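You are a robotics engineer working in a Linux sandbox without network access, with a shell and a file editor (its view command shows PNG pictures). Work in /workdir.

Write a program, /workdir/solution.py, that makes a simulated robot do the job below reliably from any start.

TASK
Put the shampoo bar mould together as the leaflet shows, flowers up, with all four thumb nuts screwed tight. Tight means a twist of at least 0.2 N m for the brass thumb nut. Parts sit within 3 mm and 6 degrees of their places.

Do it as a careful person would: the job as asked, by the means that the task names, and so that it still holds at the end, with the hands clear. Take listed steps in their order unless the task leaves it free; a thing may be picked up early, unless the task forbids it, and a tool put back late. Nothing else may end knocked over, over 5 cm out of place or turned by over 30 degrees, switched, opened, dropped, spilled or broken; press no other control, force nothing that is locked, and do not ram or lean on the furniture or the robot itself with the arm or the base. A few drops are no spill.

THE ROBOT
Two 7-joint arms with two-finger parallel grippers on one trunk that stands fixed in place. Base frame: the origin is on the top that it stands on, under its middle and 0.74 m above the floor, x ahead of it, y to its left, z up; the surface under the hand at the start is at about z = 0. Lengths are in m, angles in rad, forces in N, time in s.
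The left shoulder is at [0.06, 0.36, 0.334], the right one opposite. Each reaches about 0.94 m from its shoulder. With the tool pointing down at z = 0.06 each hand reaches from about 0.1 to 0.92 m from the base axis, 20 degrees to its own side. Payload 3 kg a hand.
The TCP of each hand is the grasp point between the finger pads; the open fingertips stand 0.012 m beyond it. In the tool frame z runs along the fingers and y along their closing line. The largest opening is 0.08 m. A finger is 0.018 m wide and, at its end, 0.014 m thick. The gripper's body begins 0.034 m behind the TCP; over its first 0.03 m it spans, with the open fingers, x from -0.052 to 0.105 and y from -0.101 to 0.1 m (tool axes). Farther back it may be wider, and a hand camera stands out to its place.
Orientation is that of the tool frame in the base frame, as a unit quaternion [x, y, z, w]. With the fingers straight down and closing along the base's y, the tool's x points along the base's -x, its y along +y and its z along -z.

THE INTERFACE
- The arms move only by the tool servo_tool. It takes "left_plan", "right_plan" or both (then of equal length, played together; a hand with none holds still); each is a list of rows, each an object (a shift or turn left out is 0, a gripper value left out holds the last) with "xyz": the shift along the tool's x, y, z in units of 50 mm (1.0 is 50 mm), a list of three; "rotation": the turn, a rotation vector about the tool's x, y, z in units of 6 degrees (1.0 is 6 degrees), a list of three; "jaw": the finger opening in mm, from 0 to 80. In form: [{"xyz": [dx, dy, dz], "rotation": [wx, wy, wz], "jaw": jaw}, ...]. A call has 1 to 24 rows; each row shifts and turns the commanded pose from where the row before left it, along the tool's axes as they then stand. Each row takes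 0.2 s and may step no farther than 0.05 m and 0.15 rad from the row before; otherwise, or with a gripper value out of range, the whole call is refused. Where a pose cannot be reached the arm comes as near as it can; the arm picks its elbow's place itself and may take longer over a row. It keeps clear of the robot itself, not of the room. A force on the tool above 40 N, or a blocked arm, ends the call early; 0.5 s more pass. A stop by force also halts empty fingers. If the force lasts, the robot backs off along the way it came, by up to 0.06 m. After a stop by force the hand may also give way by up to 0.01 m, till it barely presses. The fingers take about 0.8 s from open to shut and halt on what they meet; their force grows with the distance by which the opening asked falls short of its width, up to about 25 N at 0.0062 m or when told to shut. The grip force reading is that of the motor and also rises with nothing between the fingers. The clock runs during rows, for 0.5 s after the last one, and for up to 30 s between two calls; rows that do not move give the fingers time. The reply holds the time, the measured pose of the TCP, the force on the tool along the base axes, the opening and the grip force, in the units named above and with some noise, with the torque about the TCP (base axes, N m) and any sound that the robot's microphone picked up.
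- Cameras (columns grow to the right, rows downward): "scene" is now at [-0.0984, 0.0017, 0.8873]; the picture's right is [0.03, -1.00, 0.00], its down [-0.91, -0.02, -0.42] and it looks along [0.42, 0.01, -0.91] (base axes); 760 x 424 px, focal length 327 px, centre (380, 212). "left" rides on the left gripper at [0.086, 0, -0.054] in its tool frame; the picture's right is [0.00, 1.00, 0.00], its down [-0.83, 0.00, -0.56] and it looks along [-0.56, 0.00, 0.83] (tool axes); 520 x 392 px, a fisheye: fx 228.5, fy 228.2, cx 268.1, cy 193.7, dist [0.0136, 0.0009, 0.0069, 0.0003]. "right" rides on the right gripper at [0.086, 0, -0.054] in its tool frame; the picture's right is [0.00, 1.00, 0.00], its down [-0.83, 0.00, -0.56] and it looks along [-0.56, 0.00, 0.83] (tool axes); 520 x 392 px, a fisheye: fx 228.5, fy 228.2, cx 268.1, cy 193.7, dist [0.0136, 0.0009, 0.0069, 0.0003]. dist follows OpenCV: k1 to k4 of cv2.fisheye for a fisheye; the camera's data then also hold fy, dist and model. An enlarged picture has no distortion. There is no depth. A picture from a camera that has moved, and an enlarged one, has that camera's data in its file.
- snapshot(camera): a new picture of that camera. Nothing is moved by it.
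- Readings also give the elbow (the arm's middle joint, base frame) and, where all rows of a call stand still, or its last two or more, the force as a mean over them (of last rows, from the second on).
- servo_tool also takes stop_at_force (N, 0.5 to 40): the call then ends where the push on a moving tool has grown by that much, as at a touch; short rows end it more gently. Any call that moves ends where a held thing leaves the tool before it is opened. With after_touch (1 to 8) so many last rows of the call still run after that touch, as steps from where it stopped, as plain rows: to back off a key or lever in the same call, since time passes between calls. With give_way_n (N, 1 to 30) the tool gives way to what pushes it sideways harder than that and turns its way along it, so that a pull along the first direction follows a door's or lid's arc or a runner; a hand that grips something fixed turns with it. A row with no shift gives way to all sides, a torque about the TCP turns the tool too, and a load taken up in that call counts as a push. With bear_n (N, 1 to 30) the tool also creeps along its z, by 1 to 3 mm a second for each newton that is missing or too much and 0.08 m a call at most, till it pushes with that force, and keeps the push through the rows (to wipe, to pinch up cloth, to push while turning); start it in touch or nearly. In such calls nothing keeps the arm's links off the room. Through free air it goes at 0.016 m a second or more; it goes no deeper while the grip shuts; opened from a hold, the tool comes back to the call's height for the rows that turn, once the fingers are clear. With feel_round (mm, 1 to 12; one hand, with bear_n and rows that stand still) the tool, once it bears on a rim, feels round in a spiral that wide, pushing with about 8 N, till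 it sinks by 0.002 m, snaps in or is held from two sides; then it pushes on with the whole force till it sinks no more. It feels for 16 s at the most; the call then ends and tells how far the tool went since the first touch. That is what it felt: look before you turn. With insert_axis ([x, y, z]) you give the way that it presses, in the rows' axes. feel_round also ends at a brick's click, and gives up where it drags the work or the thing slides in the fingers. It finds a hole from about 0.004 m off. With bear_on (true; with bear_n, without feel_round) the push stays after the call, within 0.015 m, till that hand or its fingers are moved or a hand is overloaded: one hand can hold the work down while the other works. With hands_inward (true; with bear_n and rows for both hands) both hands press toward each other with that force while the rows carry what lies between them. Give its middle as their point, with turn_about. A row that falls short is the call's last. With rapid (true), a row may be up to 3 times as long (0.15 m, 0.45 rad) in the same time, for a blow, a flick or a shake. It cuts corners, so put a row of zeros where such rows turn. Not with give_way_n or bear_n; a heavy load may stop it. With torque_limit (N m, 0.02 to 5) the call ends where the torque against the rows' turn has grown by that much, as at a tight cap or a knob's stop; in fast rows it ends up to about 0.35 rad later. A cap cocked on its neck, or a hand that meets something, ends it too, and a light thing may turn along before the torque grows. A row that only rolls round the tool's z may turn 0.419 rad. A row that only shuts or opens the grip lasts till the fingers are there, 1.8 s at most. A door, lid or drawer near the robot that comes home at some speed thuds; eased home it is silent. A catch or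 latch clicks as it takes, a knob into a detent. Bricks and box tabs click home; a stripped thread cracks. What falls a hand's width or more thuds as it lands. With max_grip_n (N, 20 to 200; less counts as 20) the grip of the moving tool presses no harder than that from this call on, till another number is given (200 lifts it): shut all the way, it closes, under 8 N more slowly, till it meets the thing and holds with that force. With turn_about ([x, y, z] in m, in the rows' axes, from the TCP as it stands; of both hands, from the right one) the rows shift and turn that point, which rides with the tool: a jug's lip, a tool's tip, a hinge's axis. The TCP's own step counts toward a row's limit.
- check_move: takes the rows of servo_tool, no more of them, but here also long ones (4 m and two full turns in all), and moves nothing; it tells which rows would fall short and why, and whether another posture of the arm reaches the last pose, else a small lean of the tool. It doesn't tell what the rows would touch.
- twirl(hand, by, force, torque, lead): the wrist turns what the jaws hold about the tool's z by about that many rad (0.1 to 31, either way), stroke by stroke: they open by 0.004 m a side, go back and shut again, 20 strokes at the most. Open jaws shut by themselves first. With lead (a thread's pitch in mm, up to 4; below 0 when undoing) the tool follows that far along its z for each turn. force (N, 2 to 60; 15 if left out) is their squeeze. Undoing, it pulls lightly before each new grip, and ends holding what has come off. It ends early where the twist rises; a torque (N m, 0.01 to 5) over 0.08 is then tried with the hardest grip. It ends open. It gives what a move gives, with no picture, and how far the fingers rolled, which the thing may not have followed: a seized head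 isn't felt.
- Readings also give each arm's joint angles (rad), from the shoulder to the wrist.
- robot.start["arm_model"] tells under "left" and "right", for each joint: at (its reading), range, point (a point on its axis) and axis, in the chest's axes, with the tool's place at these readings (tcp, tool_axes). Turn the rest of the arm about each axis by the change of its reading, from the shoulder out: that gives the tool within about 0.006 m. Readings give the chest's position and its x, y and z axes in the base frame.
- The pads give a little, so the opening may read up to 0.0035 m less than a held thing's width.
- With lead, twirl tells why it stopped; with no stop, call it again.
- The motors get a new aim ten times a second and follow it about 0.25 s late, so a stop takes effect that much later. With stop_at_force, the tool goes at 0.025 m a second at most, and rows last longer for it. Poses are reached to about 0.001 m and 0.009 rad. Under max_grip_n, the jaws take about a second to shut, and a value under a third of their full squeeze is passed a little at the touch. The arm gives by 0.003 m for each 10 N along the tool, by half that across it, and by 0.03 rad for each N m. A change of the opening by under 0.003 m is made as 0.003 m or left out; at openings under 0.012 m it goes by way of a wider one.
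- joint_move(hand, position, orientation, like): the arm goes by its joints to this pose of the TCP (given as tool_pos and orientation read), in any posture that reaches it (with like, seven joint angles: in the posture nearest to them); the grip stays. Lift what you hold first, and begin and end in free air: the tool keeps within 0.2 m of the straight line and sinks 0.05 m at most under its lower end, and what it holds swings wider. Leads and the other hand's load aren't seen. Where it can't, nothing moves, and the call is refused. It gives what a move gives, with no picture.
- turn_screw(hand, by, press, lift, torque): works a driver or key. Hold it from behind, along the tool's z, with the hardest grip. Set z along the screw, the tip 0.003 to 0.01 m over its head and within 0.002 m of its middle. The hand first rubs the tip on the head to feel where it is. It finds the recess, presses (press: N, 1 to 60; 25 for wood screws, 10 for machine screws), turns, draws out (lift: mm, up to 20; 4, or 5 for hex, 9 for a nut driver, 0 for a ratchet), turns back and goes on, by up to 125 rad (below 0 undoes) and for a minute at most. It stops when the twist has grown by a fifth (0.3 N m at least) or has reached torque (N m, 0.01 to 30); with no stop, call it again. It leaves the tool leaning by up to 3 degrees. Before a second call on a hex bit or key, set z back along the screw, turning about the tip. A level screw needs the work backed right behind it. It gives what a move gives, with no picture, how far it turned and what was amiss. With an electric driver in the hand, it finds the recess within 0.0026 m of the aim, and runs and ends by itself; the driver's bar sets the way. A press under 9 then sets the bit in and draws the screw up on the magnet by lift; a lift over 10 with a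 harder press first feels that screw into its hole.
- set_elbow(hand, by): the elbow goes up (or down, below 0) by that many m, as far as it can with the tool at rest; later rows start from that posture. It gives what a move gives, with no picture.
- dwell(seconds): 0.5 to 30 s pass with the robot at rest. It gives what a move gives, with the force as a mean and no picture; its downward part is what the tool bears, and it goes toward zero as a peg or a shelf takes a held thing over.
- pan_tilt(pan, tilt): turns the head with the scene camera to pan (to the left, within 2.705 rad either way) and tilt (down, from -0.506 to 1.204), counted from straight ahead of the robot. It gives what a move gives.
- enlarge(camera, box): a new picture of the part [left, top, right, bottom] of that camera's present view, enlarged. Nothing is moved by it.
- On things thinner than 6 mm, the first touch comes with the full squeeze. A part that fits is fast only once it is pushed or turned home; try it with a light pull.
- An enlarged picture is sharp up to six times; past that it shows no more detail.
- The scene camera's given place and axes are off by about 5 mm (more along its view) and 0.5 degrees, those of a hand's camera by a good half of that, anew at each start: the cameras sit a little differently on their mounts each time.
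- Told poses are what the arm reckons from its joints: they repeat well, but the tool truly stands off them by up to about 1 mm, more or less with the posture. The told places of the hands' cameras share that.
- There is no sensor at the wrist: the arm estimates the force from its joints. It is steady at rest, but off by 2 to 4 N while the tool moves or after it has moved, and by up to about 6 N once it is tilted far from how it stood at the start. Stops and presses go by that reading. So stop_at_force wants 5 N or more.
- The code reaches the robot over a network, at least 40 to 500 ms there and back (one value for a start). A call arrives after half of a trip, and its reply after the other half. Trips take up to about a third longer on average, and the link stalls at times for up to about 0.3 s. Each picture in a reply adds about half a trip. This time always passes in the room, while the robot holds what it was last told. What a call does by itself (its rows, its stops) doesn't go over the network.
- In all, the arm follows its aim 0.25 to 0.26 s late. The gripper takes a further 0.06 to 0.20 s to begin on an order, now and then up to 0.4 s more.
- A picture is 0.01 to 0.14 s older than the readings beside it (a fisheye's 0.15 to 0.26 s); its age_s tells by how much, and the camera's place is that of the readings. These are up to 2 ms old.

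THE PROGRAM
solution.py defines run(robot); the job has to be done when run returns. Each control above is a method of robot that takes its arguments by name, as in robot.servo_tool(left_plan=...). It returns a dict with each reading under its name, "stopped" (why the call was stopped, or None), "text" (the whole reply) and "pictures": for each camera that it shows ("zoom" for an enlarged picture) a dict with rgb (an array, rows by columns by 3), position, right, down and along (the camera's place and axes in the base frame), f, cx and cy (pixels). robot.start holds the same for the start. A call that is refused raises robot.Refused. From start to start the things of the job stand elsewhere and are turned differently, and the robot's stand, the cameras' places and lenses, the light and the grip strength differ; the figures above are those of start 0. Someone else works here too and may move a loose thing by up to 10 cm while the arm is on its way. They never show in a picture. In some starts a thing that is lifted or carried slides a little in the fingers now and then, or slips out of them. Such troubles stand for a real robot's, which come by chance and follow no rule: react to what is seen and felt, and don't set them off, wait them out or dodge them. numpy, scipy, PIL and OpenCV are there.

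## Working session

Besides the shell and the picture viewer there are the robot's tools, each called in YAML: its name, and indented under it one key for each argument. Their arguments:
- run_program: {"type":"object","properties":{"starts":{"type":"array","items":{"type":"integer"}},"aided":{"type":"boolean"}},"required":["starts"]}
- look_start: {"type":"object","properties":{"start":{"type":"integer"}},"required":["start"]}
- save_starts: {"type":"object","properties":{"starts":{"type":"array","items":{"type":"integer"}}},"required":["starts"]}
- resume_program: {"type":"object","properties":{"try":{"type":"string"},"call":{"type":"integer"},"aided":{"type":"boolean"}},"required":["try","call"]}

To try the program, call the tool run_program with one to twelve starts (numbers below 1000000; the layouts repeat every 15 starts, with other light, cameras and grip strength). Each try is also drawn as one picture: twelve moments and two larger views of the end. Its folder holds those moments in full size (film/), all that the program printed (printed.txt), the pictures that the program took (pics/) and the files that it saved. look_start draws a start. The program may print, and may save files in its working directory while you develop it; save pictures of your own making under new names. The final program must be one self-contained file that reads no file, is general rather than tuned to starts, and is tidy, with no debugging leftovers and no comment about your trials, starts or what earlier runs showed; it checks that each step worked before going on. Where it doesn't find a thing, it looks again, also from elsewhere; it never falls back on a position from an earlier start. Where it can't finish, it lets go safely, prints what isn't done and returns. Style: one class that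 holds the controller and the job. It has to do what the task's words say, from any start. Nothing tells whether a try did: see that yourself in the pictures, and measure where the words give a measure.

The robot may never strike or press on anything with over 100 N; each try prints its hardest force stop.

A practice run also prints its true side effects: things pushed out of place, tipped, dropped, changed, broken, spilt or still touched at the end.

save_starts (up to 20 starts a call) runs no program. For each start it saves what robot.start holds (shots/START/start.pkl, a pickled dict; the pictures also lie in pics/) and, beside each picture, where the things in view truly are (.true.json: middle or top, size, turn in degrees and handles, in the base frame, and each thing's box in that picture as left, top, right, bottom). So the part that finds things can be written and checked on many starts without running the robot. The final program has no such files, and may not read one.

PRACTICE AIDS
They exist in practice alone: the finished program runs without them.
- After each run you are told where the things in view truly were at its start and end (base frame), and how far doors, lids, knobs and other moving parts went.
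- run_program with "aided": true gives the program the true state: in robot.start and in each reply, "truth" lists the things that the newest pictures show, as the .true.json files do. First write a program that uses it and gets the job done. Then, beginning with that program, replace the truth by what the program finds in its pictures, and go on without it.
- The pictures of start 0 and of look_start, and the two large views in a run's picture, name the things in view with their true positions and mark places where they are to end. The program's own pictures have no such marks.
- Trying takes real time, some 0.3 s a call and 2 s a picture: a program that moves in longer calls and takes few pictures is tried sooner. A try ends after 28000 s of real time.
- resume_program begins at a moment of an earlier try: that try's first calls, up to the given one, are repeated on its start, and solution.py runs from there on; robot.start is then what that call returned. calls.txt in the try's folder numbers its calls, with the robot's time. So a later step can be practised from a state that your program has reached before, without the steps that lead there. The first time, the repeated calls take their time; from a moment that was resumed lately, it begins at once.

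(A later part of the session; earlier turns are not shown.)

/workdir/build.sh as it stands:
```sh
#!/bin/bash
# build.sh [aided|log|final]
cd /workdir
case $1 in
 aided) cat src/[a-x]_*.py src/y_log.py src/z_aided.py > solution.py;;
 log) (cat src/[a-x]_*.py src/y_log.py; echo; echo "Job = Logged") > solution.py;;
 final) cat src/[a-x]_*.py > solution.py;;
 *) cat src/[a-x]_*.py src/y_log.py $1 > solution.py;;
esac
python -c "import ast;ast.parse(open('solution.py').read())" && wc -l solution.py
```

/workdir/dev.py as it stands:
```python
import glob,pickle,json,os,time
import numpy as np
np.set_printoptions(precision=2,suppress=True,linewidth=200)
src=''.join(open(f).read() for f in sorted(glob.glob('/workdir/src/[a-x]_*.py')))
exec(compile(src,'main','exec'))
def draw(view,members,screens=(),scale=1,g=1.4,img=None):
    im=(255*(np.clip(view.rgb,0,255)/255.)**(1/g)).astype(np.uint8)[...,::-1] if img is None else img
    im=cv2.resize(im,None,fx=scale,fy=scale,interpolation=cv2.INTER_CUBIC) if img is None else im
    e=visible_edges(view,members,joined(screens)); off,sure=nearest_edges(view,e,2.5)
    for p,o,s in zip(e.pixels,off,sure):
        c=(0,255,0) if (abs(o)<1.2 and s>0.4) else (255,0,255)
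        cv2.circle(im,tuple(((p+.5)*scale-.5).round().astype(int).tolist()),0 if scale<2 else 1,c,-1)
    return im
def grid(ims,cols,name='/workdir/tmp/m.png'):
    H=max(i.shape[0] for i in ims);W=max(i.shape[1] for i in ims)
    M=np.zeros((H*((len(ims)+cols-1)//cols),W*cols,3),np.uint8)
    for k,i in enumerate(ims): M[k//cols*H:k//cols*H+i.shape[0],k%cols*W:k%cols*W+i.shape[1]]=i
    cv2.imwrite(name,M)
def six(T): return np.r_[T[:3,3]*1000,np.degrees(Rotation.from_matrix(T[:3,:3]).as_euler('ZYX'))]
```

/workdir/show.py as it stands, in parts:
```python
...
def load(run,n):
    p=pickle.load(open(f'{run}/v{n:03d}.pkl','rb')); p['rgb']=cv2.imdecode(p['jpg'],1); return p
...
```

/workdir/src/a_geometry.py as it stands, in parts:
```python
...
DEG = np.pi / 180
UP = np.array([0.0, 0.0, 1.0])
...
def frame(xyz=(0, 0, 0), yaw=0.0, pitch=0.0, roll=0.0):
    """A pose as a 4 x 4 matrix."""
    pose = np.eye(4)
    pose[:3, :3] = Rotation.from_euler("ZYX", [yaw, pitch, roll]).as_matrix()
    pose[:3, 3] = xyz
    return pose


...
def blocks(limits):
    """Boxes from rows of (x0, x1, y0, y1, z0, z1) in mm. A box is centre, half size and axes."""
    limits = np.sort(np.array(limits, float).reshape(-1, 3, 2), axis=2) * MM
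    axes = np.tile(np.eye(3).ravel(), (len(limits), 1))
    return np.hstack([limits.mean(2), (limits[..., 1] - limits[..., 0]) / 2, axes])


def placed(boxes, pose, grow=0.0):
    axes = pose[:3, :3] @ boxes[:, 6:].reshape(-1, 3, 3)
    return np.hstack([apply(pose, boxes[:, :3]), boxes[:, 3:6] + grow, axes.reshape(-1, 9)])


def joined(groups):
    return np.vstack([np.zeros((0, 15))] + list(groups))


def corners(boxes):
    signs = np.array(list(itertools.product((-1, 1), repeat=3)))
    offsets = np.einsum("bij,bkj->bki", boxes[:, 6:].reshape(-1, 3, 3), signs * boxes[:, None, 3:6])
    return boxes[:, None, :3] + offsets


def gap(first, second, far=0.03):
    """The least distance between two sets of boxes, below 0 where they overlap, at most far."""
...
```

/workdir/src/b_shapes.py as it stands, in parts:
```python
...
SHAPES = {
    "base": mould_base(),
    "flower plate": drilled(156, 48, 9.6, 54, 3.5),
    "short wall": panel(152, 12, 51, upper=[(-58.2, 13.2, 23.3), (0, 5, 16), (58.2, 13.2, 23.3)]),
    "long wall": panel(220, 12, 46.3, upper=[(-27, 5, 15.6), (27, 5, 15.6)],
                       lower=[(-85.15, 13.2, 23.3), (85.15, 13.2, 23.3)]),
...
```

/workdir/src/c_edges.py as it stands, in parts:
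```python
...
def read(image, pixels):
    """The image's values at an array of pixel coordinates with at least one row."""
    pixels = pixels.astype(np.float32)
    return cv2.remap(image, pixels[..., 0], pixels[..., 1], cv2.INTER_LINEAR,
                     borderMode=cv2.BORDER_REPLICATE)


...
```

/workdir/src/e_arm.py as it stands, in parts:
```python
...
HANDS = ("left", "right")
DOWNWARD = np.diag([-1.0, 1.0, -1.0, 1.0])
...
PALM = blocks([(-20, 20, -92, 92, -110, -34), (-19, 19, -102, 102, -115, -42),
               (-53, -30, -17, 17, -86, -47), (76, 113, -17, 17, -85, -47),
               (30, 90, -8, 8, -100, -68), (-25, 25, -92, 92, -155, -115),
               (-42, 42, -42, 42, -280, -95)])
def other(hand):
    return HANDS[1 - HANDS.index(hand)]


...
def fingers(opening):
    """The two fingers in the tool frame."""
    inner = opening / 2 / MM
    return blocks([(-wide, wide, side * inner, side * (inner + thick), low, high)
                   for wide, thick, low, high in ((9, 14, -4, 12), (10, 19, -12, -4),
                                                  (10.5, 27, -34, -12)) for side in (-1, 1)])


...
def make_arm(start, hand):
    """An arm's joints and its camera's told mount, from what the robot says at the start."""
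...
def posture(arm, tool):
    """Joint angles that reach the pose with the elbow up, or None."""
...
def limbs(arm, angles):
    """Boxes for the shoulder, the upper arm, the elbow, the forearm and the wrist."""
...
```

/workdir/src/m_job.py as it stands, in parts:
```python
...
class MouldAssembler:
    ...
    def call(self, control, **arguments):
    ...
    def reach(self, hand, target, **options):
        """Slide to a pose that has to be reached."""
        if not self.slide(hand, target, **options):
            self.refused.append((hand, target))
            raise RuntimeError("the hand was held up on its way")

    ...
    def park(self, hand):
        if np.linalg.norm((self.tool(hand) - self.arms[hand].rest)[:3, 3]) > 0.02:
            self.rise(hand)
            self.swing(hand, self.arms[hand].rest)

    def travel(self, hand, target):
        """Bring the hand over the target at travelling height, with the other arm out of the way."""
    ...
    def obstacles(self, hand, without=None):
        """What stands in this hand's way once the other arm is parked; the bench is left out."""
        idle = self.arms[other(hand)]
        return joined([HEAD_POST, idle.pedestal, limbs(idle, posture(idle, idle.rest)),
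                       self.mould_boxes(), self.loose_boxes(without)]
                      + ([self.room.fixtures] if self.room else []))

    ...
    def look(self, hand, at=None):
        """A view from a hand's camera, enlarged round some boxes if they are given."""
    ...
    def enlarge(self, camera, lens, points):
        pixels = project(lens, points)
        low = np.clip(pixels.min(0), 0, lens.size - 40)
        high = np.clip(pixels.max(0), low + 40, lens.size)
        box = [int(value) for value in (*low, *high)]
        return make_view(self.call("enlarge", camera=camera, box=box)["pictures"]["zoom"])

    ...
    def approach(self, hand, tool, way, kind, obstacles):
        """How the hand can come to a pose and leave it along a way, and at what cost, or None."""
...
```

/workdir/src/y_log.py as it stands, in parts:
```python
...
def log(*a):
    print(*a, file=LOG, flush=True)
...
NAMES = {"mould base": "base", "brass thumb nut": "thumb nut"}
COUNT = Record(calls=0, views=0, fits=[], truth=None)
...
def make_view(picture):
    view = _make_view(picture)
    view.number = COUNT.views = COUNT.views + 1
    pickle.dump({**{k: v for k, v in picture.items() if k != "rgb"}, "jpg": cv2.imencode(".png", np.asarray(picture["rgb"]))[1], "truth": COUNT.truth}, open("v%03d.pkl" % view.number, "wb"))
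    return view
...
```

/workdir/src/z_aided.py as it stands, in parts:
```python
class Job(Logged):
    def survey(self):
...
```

View /workdir/tmp/m.png

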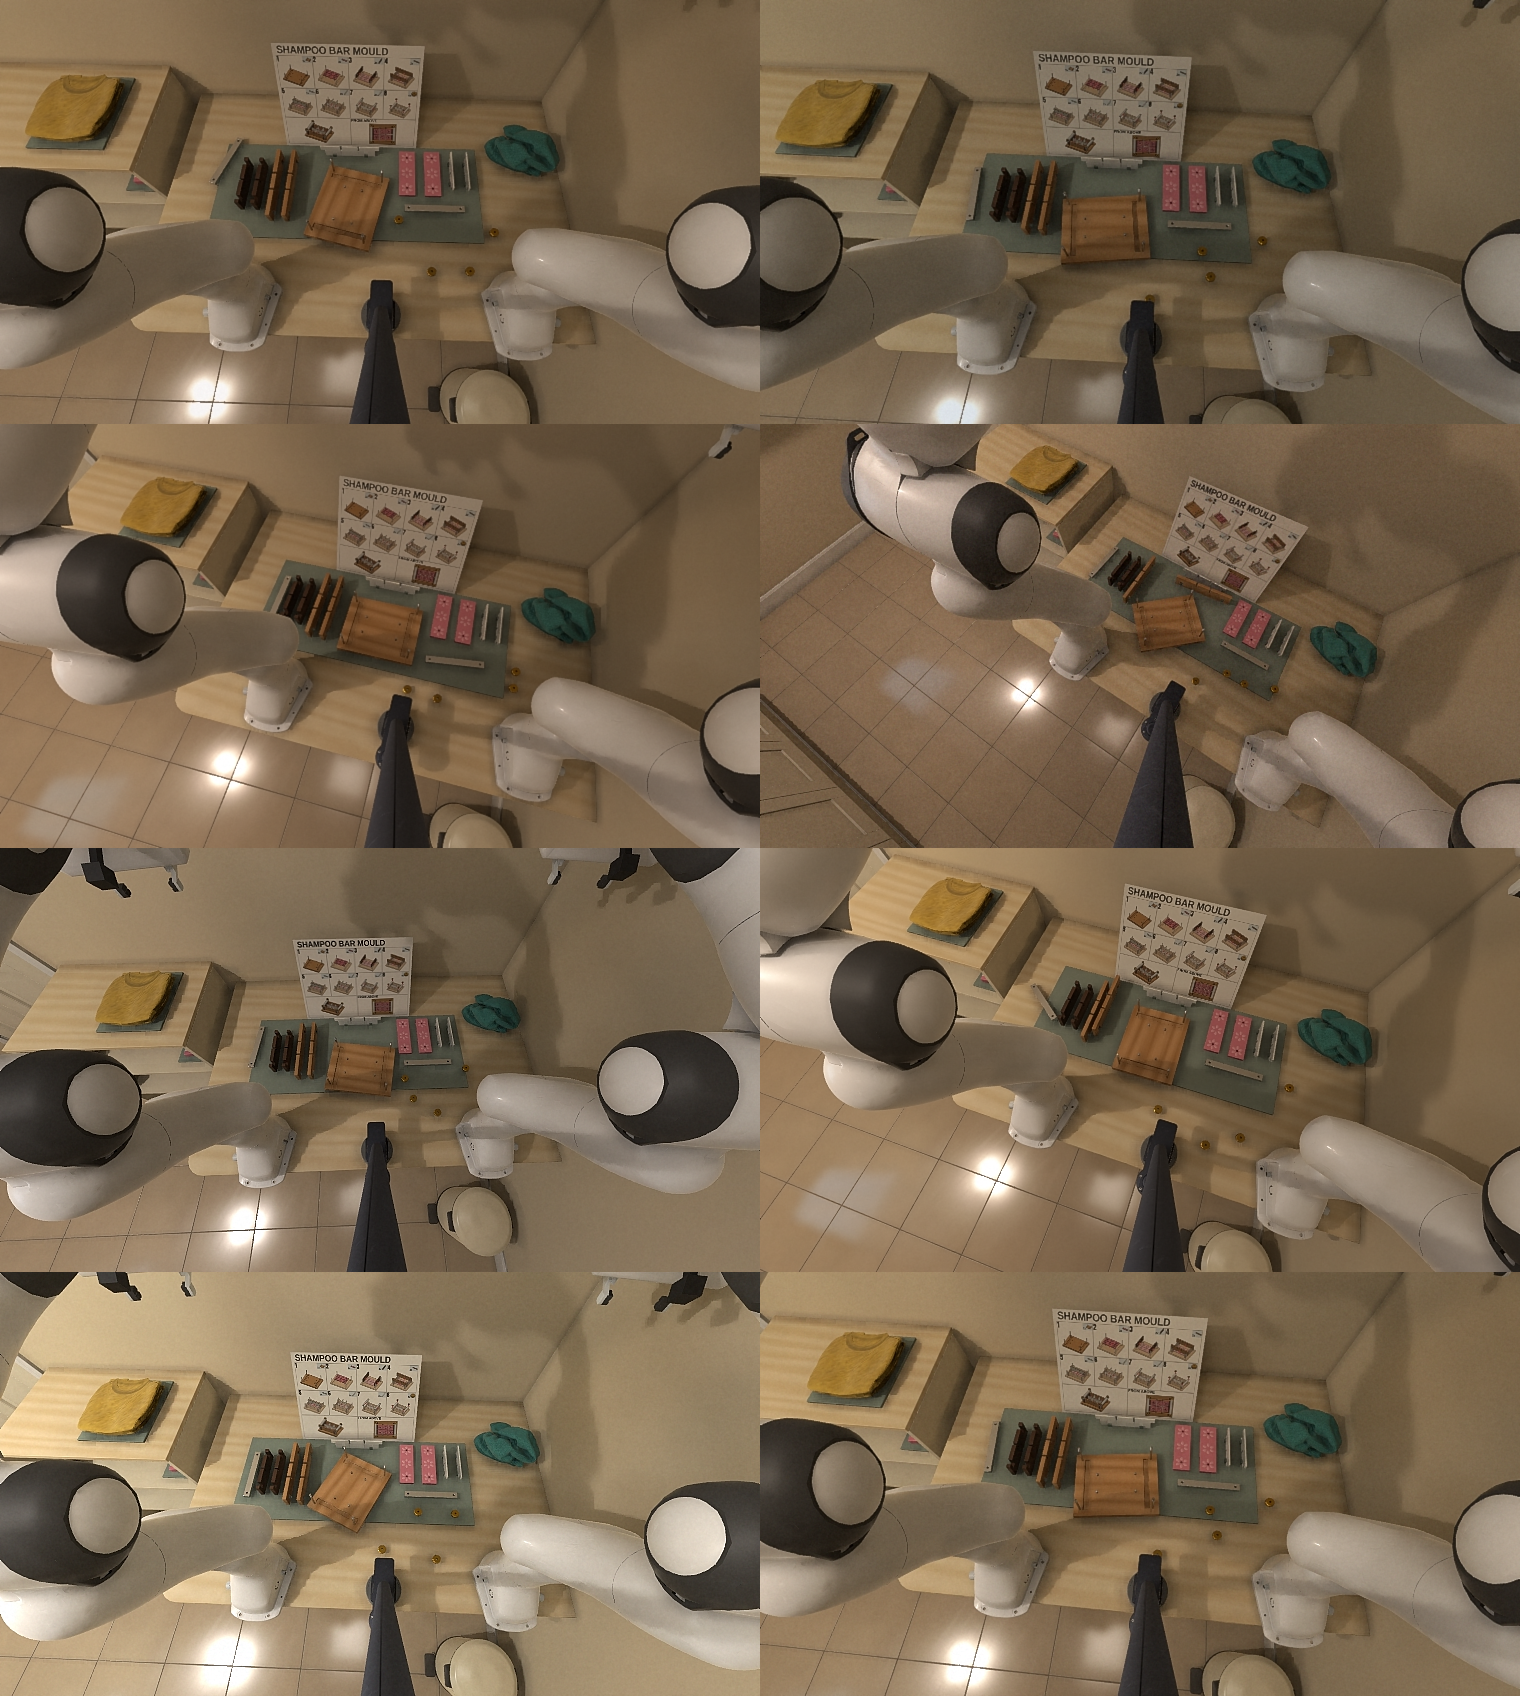

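```bash
cd /workdir; sed -n 340,378p runs/013_start3/log.txt | cut -c1-150; sed -n 411,421p runs/013_start0/log.txt | cut -c1-250; grep -h "MOUNT" runs/013_start3/log.txt; cat runs/013_start0/calls.txt | tail -12
```

```text
FILL clamp bar filled 11 real 162 s
TAKE thumb nut [135. -47.   0. -92.   0.   0.] right grip [   0.     0.    14.5 -160.     0.     0. ] roll 0 cost 10.5 open 40/40 drop 0.0
  264 367.2s servo l [337.2  68.  210.   41.9  -0.1   0.1] w 33.8 F [ 1.1  1.1 -1.8] T [0.07, 0.11, 0.07]  
  265 370.0s joint l [419.8 409.9 594.2  10.3   0.    0. ] w 33.8 F [ 1.2  0.7 -0.9] T [0.26, 0.02, 0.11]  
  266 373.9s joint r [135.3 -47.2 210.5 107.9  -0.    0.2] w 33.5 F [ 0.4 -1.4  1. ] T [0.38, -0.06, -0.1]  
  267 375.4s servo r [135.3 -47.5  74.2 107.9  -0.    0.2] w 47.5 F [-1.1 -0.6  0.3] T [-0.03, -0.26, 0.11]  
    fit#123 v[70] thumb nut [135.2 -46.5  -0.5 -92.   -0.3   0.1] d [ 0.2  0.5 -0.5 -0.3 -0.1  0. ] sup 0.80 n 63 truth-est [-0.1 -0.5  0.5] yaw -0.0 
  269 376.8s servo r [135.3 -46.7  39.3 108.    0.7   0.2] w 39.6 F [-0.8 -0.8  1. ] T [0.13, -0.18, 0.2]  
  270 378.3s servo r [135.7 -46.3  14.3 108.    0.6   0.1] w 39.6 F [-0.3 -1.   0.9] T [0.23, 0.1, 0.18] {'stop_at_force': 8} 
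  271 379.3s servo r [135.7 -46.3  14.3 108.    0.6   0.1] w 25.2 F [-0.2 -1.5  1.8] T [0.11, 0.06, 0.22]  
  272 380.6s servo r [135.8 -46.5  29.6 108.    0.6   0.1] w 25.2 F [-0.6 -1.6  0.6] T [0.12, -0.12, -0.01] {'stop_at_force': 15} 
  273 381.6s servo r [135.  -46.1  74.6 107.9   0.5   0.1] w 25.2 F [-0.7 -1.   0.8] T [0.12, -0.2, -0.01]  
  274 383.0s servo r [134.9 -46.9 210.7 108.    0.4   0.1] w 25.2 F [-1.  -2.2 -0.1] T [0.08, -0.22, -0.1]  
  REFUSED joint_move was refused: it found no way there; nothing moved
MISHAP joint_move was refused: it found no way there; nothing moved [('brass thumb nut', [0.135, -0.047, 0.007], -92.0, 0), ('brass thumb nut', [0.214
FILL thumb nut filled 11 real 65 s
  275 385.2s joint r [390.5 -20.1 209.5 110.2  -0.1   0.1] w 25.2 F [-0.6 -1.   0. ] T [-0.15, -0.08, -0.02]  
  276 386.7s servo r [390.1 -20.1  63.  110.2  -0.2   0.1] w 25.2 F [-0.8 -0.8  0. ] T [-0.08, -0.32, 0.08]  
    fit#124 v[71] thumb nut [390.  -20.   48.6 -89.8  -0.1  -0. ] d [-0.1 -0.  -0.1  0.1  0.3  0. ] sup 0.71 n 62 truth-est [-0.  -0.1  0.4] yaw -0.2 
  278 387.8s servo r [390.4 -19.8  34.9 110.2  -0.2   0.1] w 25.2 F [-0.3 -1.5 -0.3] T [0.18, -0.29, 0.12]  
  279 389.2s servo r [390.1 -20.   22.5 110.2  -0.2   0.1] w 25.2 F [-0.4 -0.9  0.6] T [0.08, -0.3, 0.15] {'stop_at_force': 6} 
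  280 390.1s servo r [390.2 -19.9  22.2 110.2  -0.1   0.1] w 40.3 F [-0.1 -0.6  1. ] T [0.09, -0.22, 0.12]  
  281 391.5s servo r [389.7 -20.6  82.3 110.2  -0.1   0.1] w 40.3 F [-0.7 -1.4 -0.2] T [0.23, -0.24, -0.18]  
  282 392.7s servo r [390.  -19.8 210.  110.2  -0.2  -0. ] w 40.3 F [-0.9 -1.1 -0.6] T [0.01, -0.34, 0.07]  
  283 395.0s joint r [ 419.5 -410.8  594.6  -10.2   -0.1    0.2] w 40.3 F [-0.8 -0.9  0.7] T [0.03, 0.04, -0.07]  
TAKE thumb nut [391. -20.   8. -90.   0.   0.] right grip [   0.     0.    14.5 -160.     0.     0. ] roll 0 cost 6.6 open 40/40 drop 0.0
  285 398.6s joint r [391.1 -20.1 210.2 110.1  -0.1  -0.1] w 40.3 F [-1.  -1.3  1. ] T [0.27, -0.11, 0.05]  
  286 400.1s servo r [391.  -20.5  82.7 110.1  -0.1  -0.1] w 48.2 F [-0.1 -0.7  0.1] T [0.09, -0.11, -0.04]  
    fit#125 v[72] thumb nut [390.2 -20.    7.5 -90.   -0.3   0.1] d [-0.8  0.  -0.5 -0.3 -0.1 -0. ] sup 0.80 n 65 truth-est [ 0.8 -0.1  0.5] yaw 0.0 t
  288 401.4s servo r [390.7 -20.   47.2 110.    0.4  -0. ] w 40.3 F [-0.5 -0.9  0.7] T [0.01, -0.07, 0.06]  
  289 403.2s servo r [390.8 -20.2  22.4 110.    0.3   0.1] w 40.3 F [-1.1 -1.   0.5] T [0.16, -0.23, 0.26] {'stop_at_force': 8} 
  290 404.4s servo r [390.8 -20.2  22.2 110.    0.3   0.1] w 25.2 F [-1.1 -0.8  0.7] T [0.14, -0.24, 0.26]  
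  291 405.7s servo r [390.  -19.4  36.9 110.    0.3   0.1] w 25.2 F [-1.5 -1.1 -0.3] T [0.08, -0.33, -0.07] {'stop_at_force': 15} 
  292 406.7s servo r [390.2 -19.7  82.4 110.    0.3   0.1] w 25.2 F [-0.4 -1.3  0.2] T [0.05, -0.24, -0.08]  
  293 407.8s servo r [390.  -19.7 210.4 110.    0.3   0.1] w 25.2 F [ 0.3 -1.  -0.1] T [0.09, -0.11, -0.1]  
  REFUSED joint_move was refused: it found no way there; nothing moved
MISHAP joint_move was refused: it found no way there; nothing moved [('brass thumb nut', [0.391, -0.02, 0.015], -90.0, 0), ('brass thumb nut', [0.214,
FILL thumb nut filled 11 real 47 s
  294 409.0s joint r [390.2 -19.6 210.  110.   -0.2   0.1] w 25.2 F [ 0.3 -1.4  0.3] T [0.15, -0.15, 0.0]  
  325 803.8s twirl l [384.2   5.8 104.4 140.3   0.1   0.9] w 38.3 F [-0.6  1.1 -1.6] T [-0.18, 0.0, -0.01] {'by': 31, 'force': 15, 'torque': 0.35, 'lead': 1} STOP it turns too hard, or the strokes slip, at about 0.26 N m
      | fingers rolled: 14.416 / strokes: 7 / stopped: it turns too hard, or the strokes slip, at about 0.26 N m
  327 805.2s servo l [384.2   5.8 104.4 140.3   0.1   0.9] w 38.3 F [-0.4  1.2 -1.5] T [-0.18, -0.01, -0.01]  
  328 806.7s servo l [384.6   6.4 164.1 140.4   0.1   0.9] w 38.3 F [ 0.6  0.7 -1.5] T [-0.14, 0.1, 0.02]  
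    fit#136 v[84] base [305.8 105.9   7.9 165.5   0.1   0. ] d [-1.9  1.  -0.3 -0.1 -0.1 -0.8] sup 0.73 n 688 truth-est [ 0.2 -1.9 35.4] yaw 0.5 tilt 0
FILL thumb nut filled 13 real 1026 s
TAKE thumb nut [ 240. -320.    0.  108.    0.    0.] left grip [  0.    0.   14.5 140.    0.    0. ] roll 0 cost 5.1 open 40/40 drop 0.0
  330 810.4s servo l [384.2   5.4 209.  140.3   0.1   0.9] w 38.3 F [ 0.5 -0.1 -1.5] T [0.06, -0.04, -0.11]  
  REFUSED joint_move was refused: it found no way there; nothing moved
MISHAP joint_move was refused: it found no way there; nothing moved [('brass thumb nut', [0.421, 0.153, 0.093], 169.0, 0), ('brass thumb nut', [0.384, 0.006, 0.094], 176.0, 0), ('brass thumb nut', [0.24, -0.32, 0.007], 108.0, 0), ('brass thumb nut', 
FILL thumb nut filled 13 real 10 s
MOUNT left [-2.3  0.2 -2.4 -0.  -0.2  0.1] [270.7 143.3   8.2 -48.1  -0.    0. ]
MOUNT right [-1.2  2.6 -3.1 -0.  -0.1 -0.3] [270.6 143.2   8.2 -47.7  -0.   -0. ]
324 733.6 s snapshot
325 803.8 s twirl
326 804.0 s snapshot
327 805.2 s servo_tool
328 806.7 s servo_tool
329 807.0 s snapshot
330 810.4 s servo_tool
331 815.5 s joint_move
332 815.8 s snapshot
333 818.2 s snapshot
334 820.7 s snapshot
335 823.1 s snapshot
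```

```bash
cd /workdir; python - <<'E'
import pickle,numpy as np
st=pickle.load(open('shots/0/start.pkl','rb'))
np.set_printoptions(precision=3,suppress=True,linewidth=200)
for h in ('left','right'):
    m=st['arm_model'][h]; print(h, np.array(m['range']).T); print(np.array(m['point'])); print(np.array(m['axis']))
print(st.keys()); print(st['text'][:1500])
E
grep -h -A1 "twirl" runs/013_start*/log.txt | grep "|" | cut -c1-260 | sort | uniq -c | sort -rn | head -20; grep -h "twirl" runs/013_start*/log.txt | grep STOP | cut -c1-330
```

```text
left [[-2.862 -1.728 -2.862  0.105 -2.862 -0.576 -3.648]
 [ 2.862  1.728  2.862  3.037  2.862  3.124  2.077]]
[[0.06  0.36  0.   ]
 [0.06  0.36  0.   ]
 [0.097 0.352 0.314]
 [0.174 0.325 0.304]
 [0.521 0.201 0.166]
 [0.521 0.201 0.166]
 [0.603 0.171 0.059]]
[[ 0.     0.    -1.   ]
 [ 0.218  0.976  0.   ]
 [-0.117  0.026 -0.993]
 [ 0.331  0.944 -0.014]
 [-0.792  0.286  0.54 ]
 [ 0.34   0.941  0.   ]
 [-0.     0.     1.   ]]
right [[-2.862 -1.728 -2.862  0.105 -2.862 -0.576 -3.648]
 [ 2.862  1.728  2.862  3.037  2.862  3.124  2.077]]
[[ 0.06  -0.36   0.   ]
 [ 0.06  -0.36   0.   ]
 [-0.002 -0.37   0.31 ]
 [ 0.076 -0.35   0.326]
 [ 0.414 -0.271  0.142]
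 [ 0.414 -0.271  0.142]
 [ 0.5   -0.251  0.035]]
[[ 0.     0.     1.   ]
 [-0.152  0.988  0.   ]
 [-0.197 -0.03   0.98 ]
 [-0.237  0.971 -0.018]
 [ 0.747  0.171 -0.643]
 [-0.223  0.975  0.   ]
 [ 0.     0.    -1.   ]]
dict_keys(['stopped', 'text', 'time', 'left_tool_pos', 'left_orientation', 'left_contact_force', 'left_wrist_torque', 'left_grip_width', 'left_grip_force', 'left_joint angles', 'left_elbow', 'right_tool_pos', 'right_orientation', 'right_contact_force', 'right_wrist_torque', 'right_grip_width', 'right_grip_force', 'right_joint angles', 'right_elbow', 'chest position', 'chest axes', 'head pan, tilt', 'pictures', 'arm_model'])
time: 0.0
left_tool_pos: [0.6034, 0.1707, 0.2932]
left_orientation: [0.0, 1.0, 0.0, 0.0]
left_contact_force: [0.0, 0.0, 0.0]
left_wrist_torque: [0.0, 0.0, 0.0]
left_grip_width: 0.0801
left_grip_force: 0.0
left_joint angles: [0.22, 0.12, 0.119, 2.021, -0.017, 1.0, 0.347]
left_elbow: [0.1741, 0.324, 0.6381]
right_tool_pos: [0.5, -0.2513, 0.2694]
right_orientation: [0.0, 1.0, 0.0, 0.0]
right_contact_force: [0.0, 0.0, 0.0]
right_wrist_torque: [0.0, 0.0, 0.0]
right_grip_width: 0.0801
right_grip_force: 0.1
right_joint angles: [0.152, -0.201, 0.089, 2.468, 0.023, 0.873, 0.225]
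right_elbow: [0.0759, -0.3501, 0.6601]
chest position: [0.0001, 0.0001, 0.3342]
chest axes: [[1.0, 0.0, 0.0], [0.0, 1.0, 0.0], [0.0, 0.0, 1.0]]
head pan, tilt: [0.028, 1.141]
     15       | fingers rolled: 15.708 / strokes: 6
      2       | fingers rolled: 18.85 / strokes: 7
      2       | fingers rolled: 18.151 / strokes: 7
      2       | fingers rolled: 17.977 / strokes: 7
      1       | fingers rolled: 7.261 / strokes: 6 / stopped: the twist at the wrist rose to the torque asked for
      1       | fingers rolled: 6.789 / strokes: 5 / stopped: it turns too hard, or the strokes slip, at about 0.31 N m
      1       | fingers rolled: 4.398 / strokes: 4 / stopped: the twist at the wrist rose to the torque asked for
      1       | fingers rolled: 18.675 / strokes: 7
      1       | fingers rolled: 17.802 / strokes: 7
      1       | fingers rolled: 16.755 / strokes: 6
      1       | fingers rolled: 14.416 / strokes: 7 / stopped: it turns too hard, or the strokes slip, at about 0.26 N m
      1       | fingers rolled: 11.868 / strokes: 6 / stopped: the twist at the wrist rose to the torque asked for
      1       | fingers rolled: 10.996 / strokes: 8
  301 637.7s twirl r [422.3 154.3 100.6  94.9   0.1   0.3] w 38.3 F [-0.3 -1.9 -0.1] T [0.3, 0.02, 0.03] {'by': 31, 'force': 15, 'torque': 0.35, 'lead': 1} STOP the twist at the wrist rose to the torque asked for
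  325 803.8s twirl l [384.2   5.8 104.4 140.3   0.1   0.9] w 38.3 F [-0.6  1.1 -1.6] T [-0.18, 0.0, -0.01] {'by': 31, 'force': 15, 'torque': 0.35, 'lead': 1} STOP it turns too hard, or the strokes slip, at about 0.26 N m
  282 578.9s twirl r [191.2  94.6 106.3 -20.7  -0.4   0.2] w 38.0 F [ 0.3  0.2 -0.4] T [-0.01, -0.13, 0.08] {'by': 31, 'force': 15, 'torque': 0.35, 'lead': 1} STOP the twist at the wrist rose to the torque asked for
  366 757.1s twirl r [217.9  37.  100.7  38.5   0.2   0.1] w 40.3 F [-1.5 -1.1  0. ] T [0.03, -0.14, -0.01] {'by': 31, 'force': 15, 'torque': 0.35, 'lead': 1} STOP the twist at the wrist rose to the torque asked for
  442 1392.8s twirl l [ 415.    38.2  101.1 -158.4    0.9    0.1] w 38.4 F [ 0.8 -1.7  0.7] T [0.25, 0.11, -0.17] {'by': 31, 'force': 15, 'torque': 0.35, 'lead': 1} STOP it turns too hard, or the strokes slip, at about 0.31 N m
```

```bash
cd /workdir; cat > t8.py <<'E'
from dev import *
import re
st=pickle.load(open('shots/0/start.pkl','rb'))
arms={h:make_arm(st,h) for h in HANDS}
POST=blocks([(-27,27,-27,27,0,900)])
def rep(h,T):
    a=arms[h]; idle=arms[other(h)]; q=posture(a,T)
    if q is None: return None
    L=limbs(a,q); H=joined([placed(PALM,T),placed(fingers(0.04),T)]); I=joined([idle.pedestal,limbs(idle,posture(idle,idle.rest))])
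    return np.array([gap(L,POST,.2),gap(H,POST,.2),gap(L,I,.2),gap(H,I,.2)])*1000
rows=[]
for f in glob.glob('runs/01[23]_*/log.txt'):
    for l in open(f):
        m=re.match(r'\s+(\d+) \S+ joint (.) \[(.*?)\]',l)
        if m:
            v=np.array(m[3].split(),float); h={'l':'left','r':'right'}[m[2]]
            T=frame(v[:3]/1000,*np.radians(v[3:]))@DOWNWARD
            r=rep(h,T)
            if r is not None: rows.append((r,h,v,f[5:17],m[1]))
for k in range(4):
    print(k)
    for r in sorted(rows,key=lambda r:r[0][k])[:5]: print('  ',r[0].round(),r[1],r[2].round(),r[3:])
print('refused')
for y in (-48+110,-48+200,-48+20,-48-70): print(rep('right',frame([0.147,0.167,0.21],y*DEG)@DOWNWARD))
print(rep('left',frame([0.24,-0.32,0.21],248*DEG)@DOWNWARD))
E
python t8.py
```

```text
0
   [12. 50. 13. 25.] left [ 113. -190.  210.  -91.  -15.    0.] ('013_start9/l', '448')
   [23. 28. 42. 38.] left [ 121. -136.  209.  -60.    0.    0.] ('013_start0/l', '308')
   [ 31.  15. 141. 113.] right [119.  36. 210. -15.  -0.   0.] ('013_start9/l', '344')
   [ 34. 200. 108.  84.] left [ 306. -323.  211.  -71.    0.   -0.] ('013_start9/l', '423')
   [ 35.  38. 169. 140.] right [ 119.    7.  210. -177.    0.    0.] ('013_start13/', '261')
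1
   [ 31.  15. 141. 113.] right [119.  36. 210. -15.  -0.   0.] ('013_start9/l', '344')
   [ 61.  28. 200. 200.] right [135. -47. 210. 108.  -0.   0.] ('013_start3/l', '266')
   [23. 28. 42. 38.] left [ 121. -136.  209.  -60.    0.    0.] ('013_start0/l', '308')
   [ 35.  38. 169. 140.] right [ 119.    7.  210. -177.    0.    0.] ('013_start13/', '261')
   [12. 50. 13. 25.] left [ 113. -190.  210.  -91.  -15.    0.] ('013_start9/l', '448')
2
   [12. 50. 13. 25.] left [ 113. -190.  210.  -91.  -15.    0.] ('013_start9/l', '448')
   [23. 28. 42. 38.] left [ 121. -136.  209.  -60.    0.    0.] ('013_start0/l', '308')
   [ 72. 124.  54.  37.] right [216. 189. 210. 101.  -0.  -0.] ('013_start9/l', '400')
   [ 45. 188.  58.  34.] right [226. 237. 210.  42.  12.  -0.] ('013_start3/l', '227')
   [ 73. 171.  62.  24.] right [233. 224. 209.  42.  -0.   0.] ('013_start3/l', '69')
3
   [ 73. 171.  62.  24.] right [233. 224. 209.  42.  -0.   0.] ('013_start3/l', '69')
   [12. 50. 13. 25.] left [ 113. -190.  210.  -91.  -15.    0.] ('013_start9/l', '448')
   [ 49. 142.  76.  33.] left [ 304. -152.  210. -160.   35.   -0.] ('013_start5/l', '261')
   [ 45. 188.  58.  34.] right [226. 237. 210.  42.  12.  -0.] ('013_start3/l', '227')
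   [ 62. 200.  82.  36.] right [ 258.  231.  210. -126.    0.    0.] ('013_start13/', '328')
refused
[36.82 66.95 14.39 13.01]
[36.81 77.95 14.41 29.57]
[36.83 77.95 14.4   8.17]
[ 36.83 126.95  14.42  13.01]
[ 11.85 200.    52.49  13.82]
```

```bash
cd /workdir; cat > tmp/collect.py <<'E'
exec(open('/workdir/src/z_aided.py').read()) if False else None
E
cat src/z_aided.py > tmp/collect.py; cat >> tmp/collect.py <<'E'

def run(robot):
    job = Job(robot)
    for h in HANDS: job.park(h)
    job.call("pan_tilt", pan=0.0, tilt=1.15)
    view = make_view(job.call("snapshot", camera="scene")["pictures"]["scene"])
    for x in ((-20, 330), (290, 640)):
        for y in ((-560, 70), (30, 660)):
            job.enlarge("scene", view, corners(blocks([(*x, *y, 0, 0)])).reshape(-1, 3))
    truth = COUNT.truth
    for h in HANDS: job.look(h)
    job.survey()
    odd = [t for t in COUNT.truth if t["tilt"] >= 4 and NAMES.get(t["name"], t["name"]) in SHAPES]
    for t in odd[:2]:
        for h, yaw in itertools.product(("left", "right") if t["centre"][1] > 0 else ("right", "left"), (t["yaw"], t["yaw"] + 180)):
            T = frame([*t["centre"][:2], 0.1], yaw * DEG) @ DOWNWARD
            if job.approach(h, T, UP, "thumb nut", job.obstacles(h)):
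                try:
                    job.travel(h, T); job.reach(h, T, jaw=0.05, rest=1); job.look(h); job.look(h, blocks([[1000 * c + s * 110 for c in t["centre"] for s in (-1, 1)]]) * np.r_[1,1,1,1,1,0.1,np.ones(9)])
                except RuntimeError as e: print(e)
                break
E
./build.sh tmp/collect.py; python - <<'E'
import json
t=json.load(open('/workdir/shots/0/pics/000_scene.true.json'))['things']
for x in t: print(x['name'],x['centre'],x['size'],x.get('foot_top_z'))
E
```

```text
1227 solution.py
mould base [0.307, 0.104, 0.053] [0.236, 0.19, 0.09] [0.008, 0.098]
flower plate [0.428, -0.07, 0.013] [0.156, 0.048, 0.01] [0.008, 0.018]
short wall [0.368, 0.372, 0.034] [0.152, 0.012, 0.051] [0.008, 0.059]
long wall [0.368, 0.28, 0.031] [0.22, 0.012, 0.046] [0.008, 0.055]
short divider [0.428, -0.205, 0.026] [0.128, 0.004, 0.035] [0.008, 0.043]
clamp bar [0.458, 0.498, 0.014] [0.176, 0.02, 0.012] [0.008, 0.02]
flower plate [0.428, -0.148, 0.013] [0.156, 0.048, 0.01] [0.008, 0.018]
short wall [0.368, 0.418, 0.034] [0.152, 0.012, 0.051] [0.008, 0.059]
long wall [0.368, 0.326, 0.031] [0.22, 0.012, 0.046] [0.008, 0.055]
short divider [0.428, -0.252, 0.026] [0.128, 0.004, 0.035] [0.008, 0.043]
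clamp bar [0.308, -0.15, 0.014] [0.176, 0.02, 0.012] [0.008, 0.02]
long divider [0.493, 0.11, 0.031] [0.182, 0.004, 0.046] [0.008, 0.054]
brass thumb nut [0.269, -0.045, 0.015] [0.026, 0.025, 0.014] [0.008, 0.022]
brass thumb nut [0.121, -0.136, 0.007] [0.026, 0.025, 0.014] [0.0, 0.014]
brass thumb nut [0.24, -0.32, 0.007] [0.026, 0.025, 0.014] [0.0, 0.014]
brass thumb nut [0.125, -0.241, 0.007] [0.026, 0.025, 0.014] [0.0, 0.014]
```

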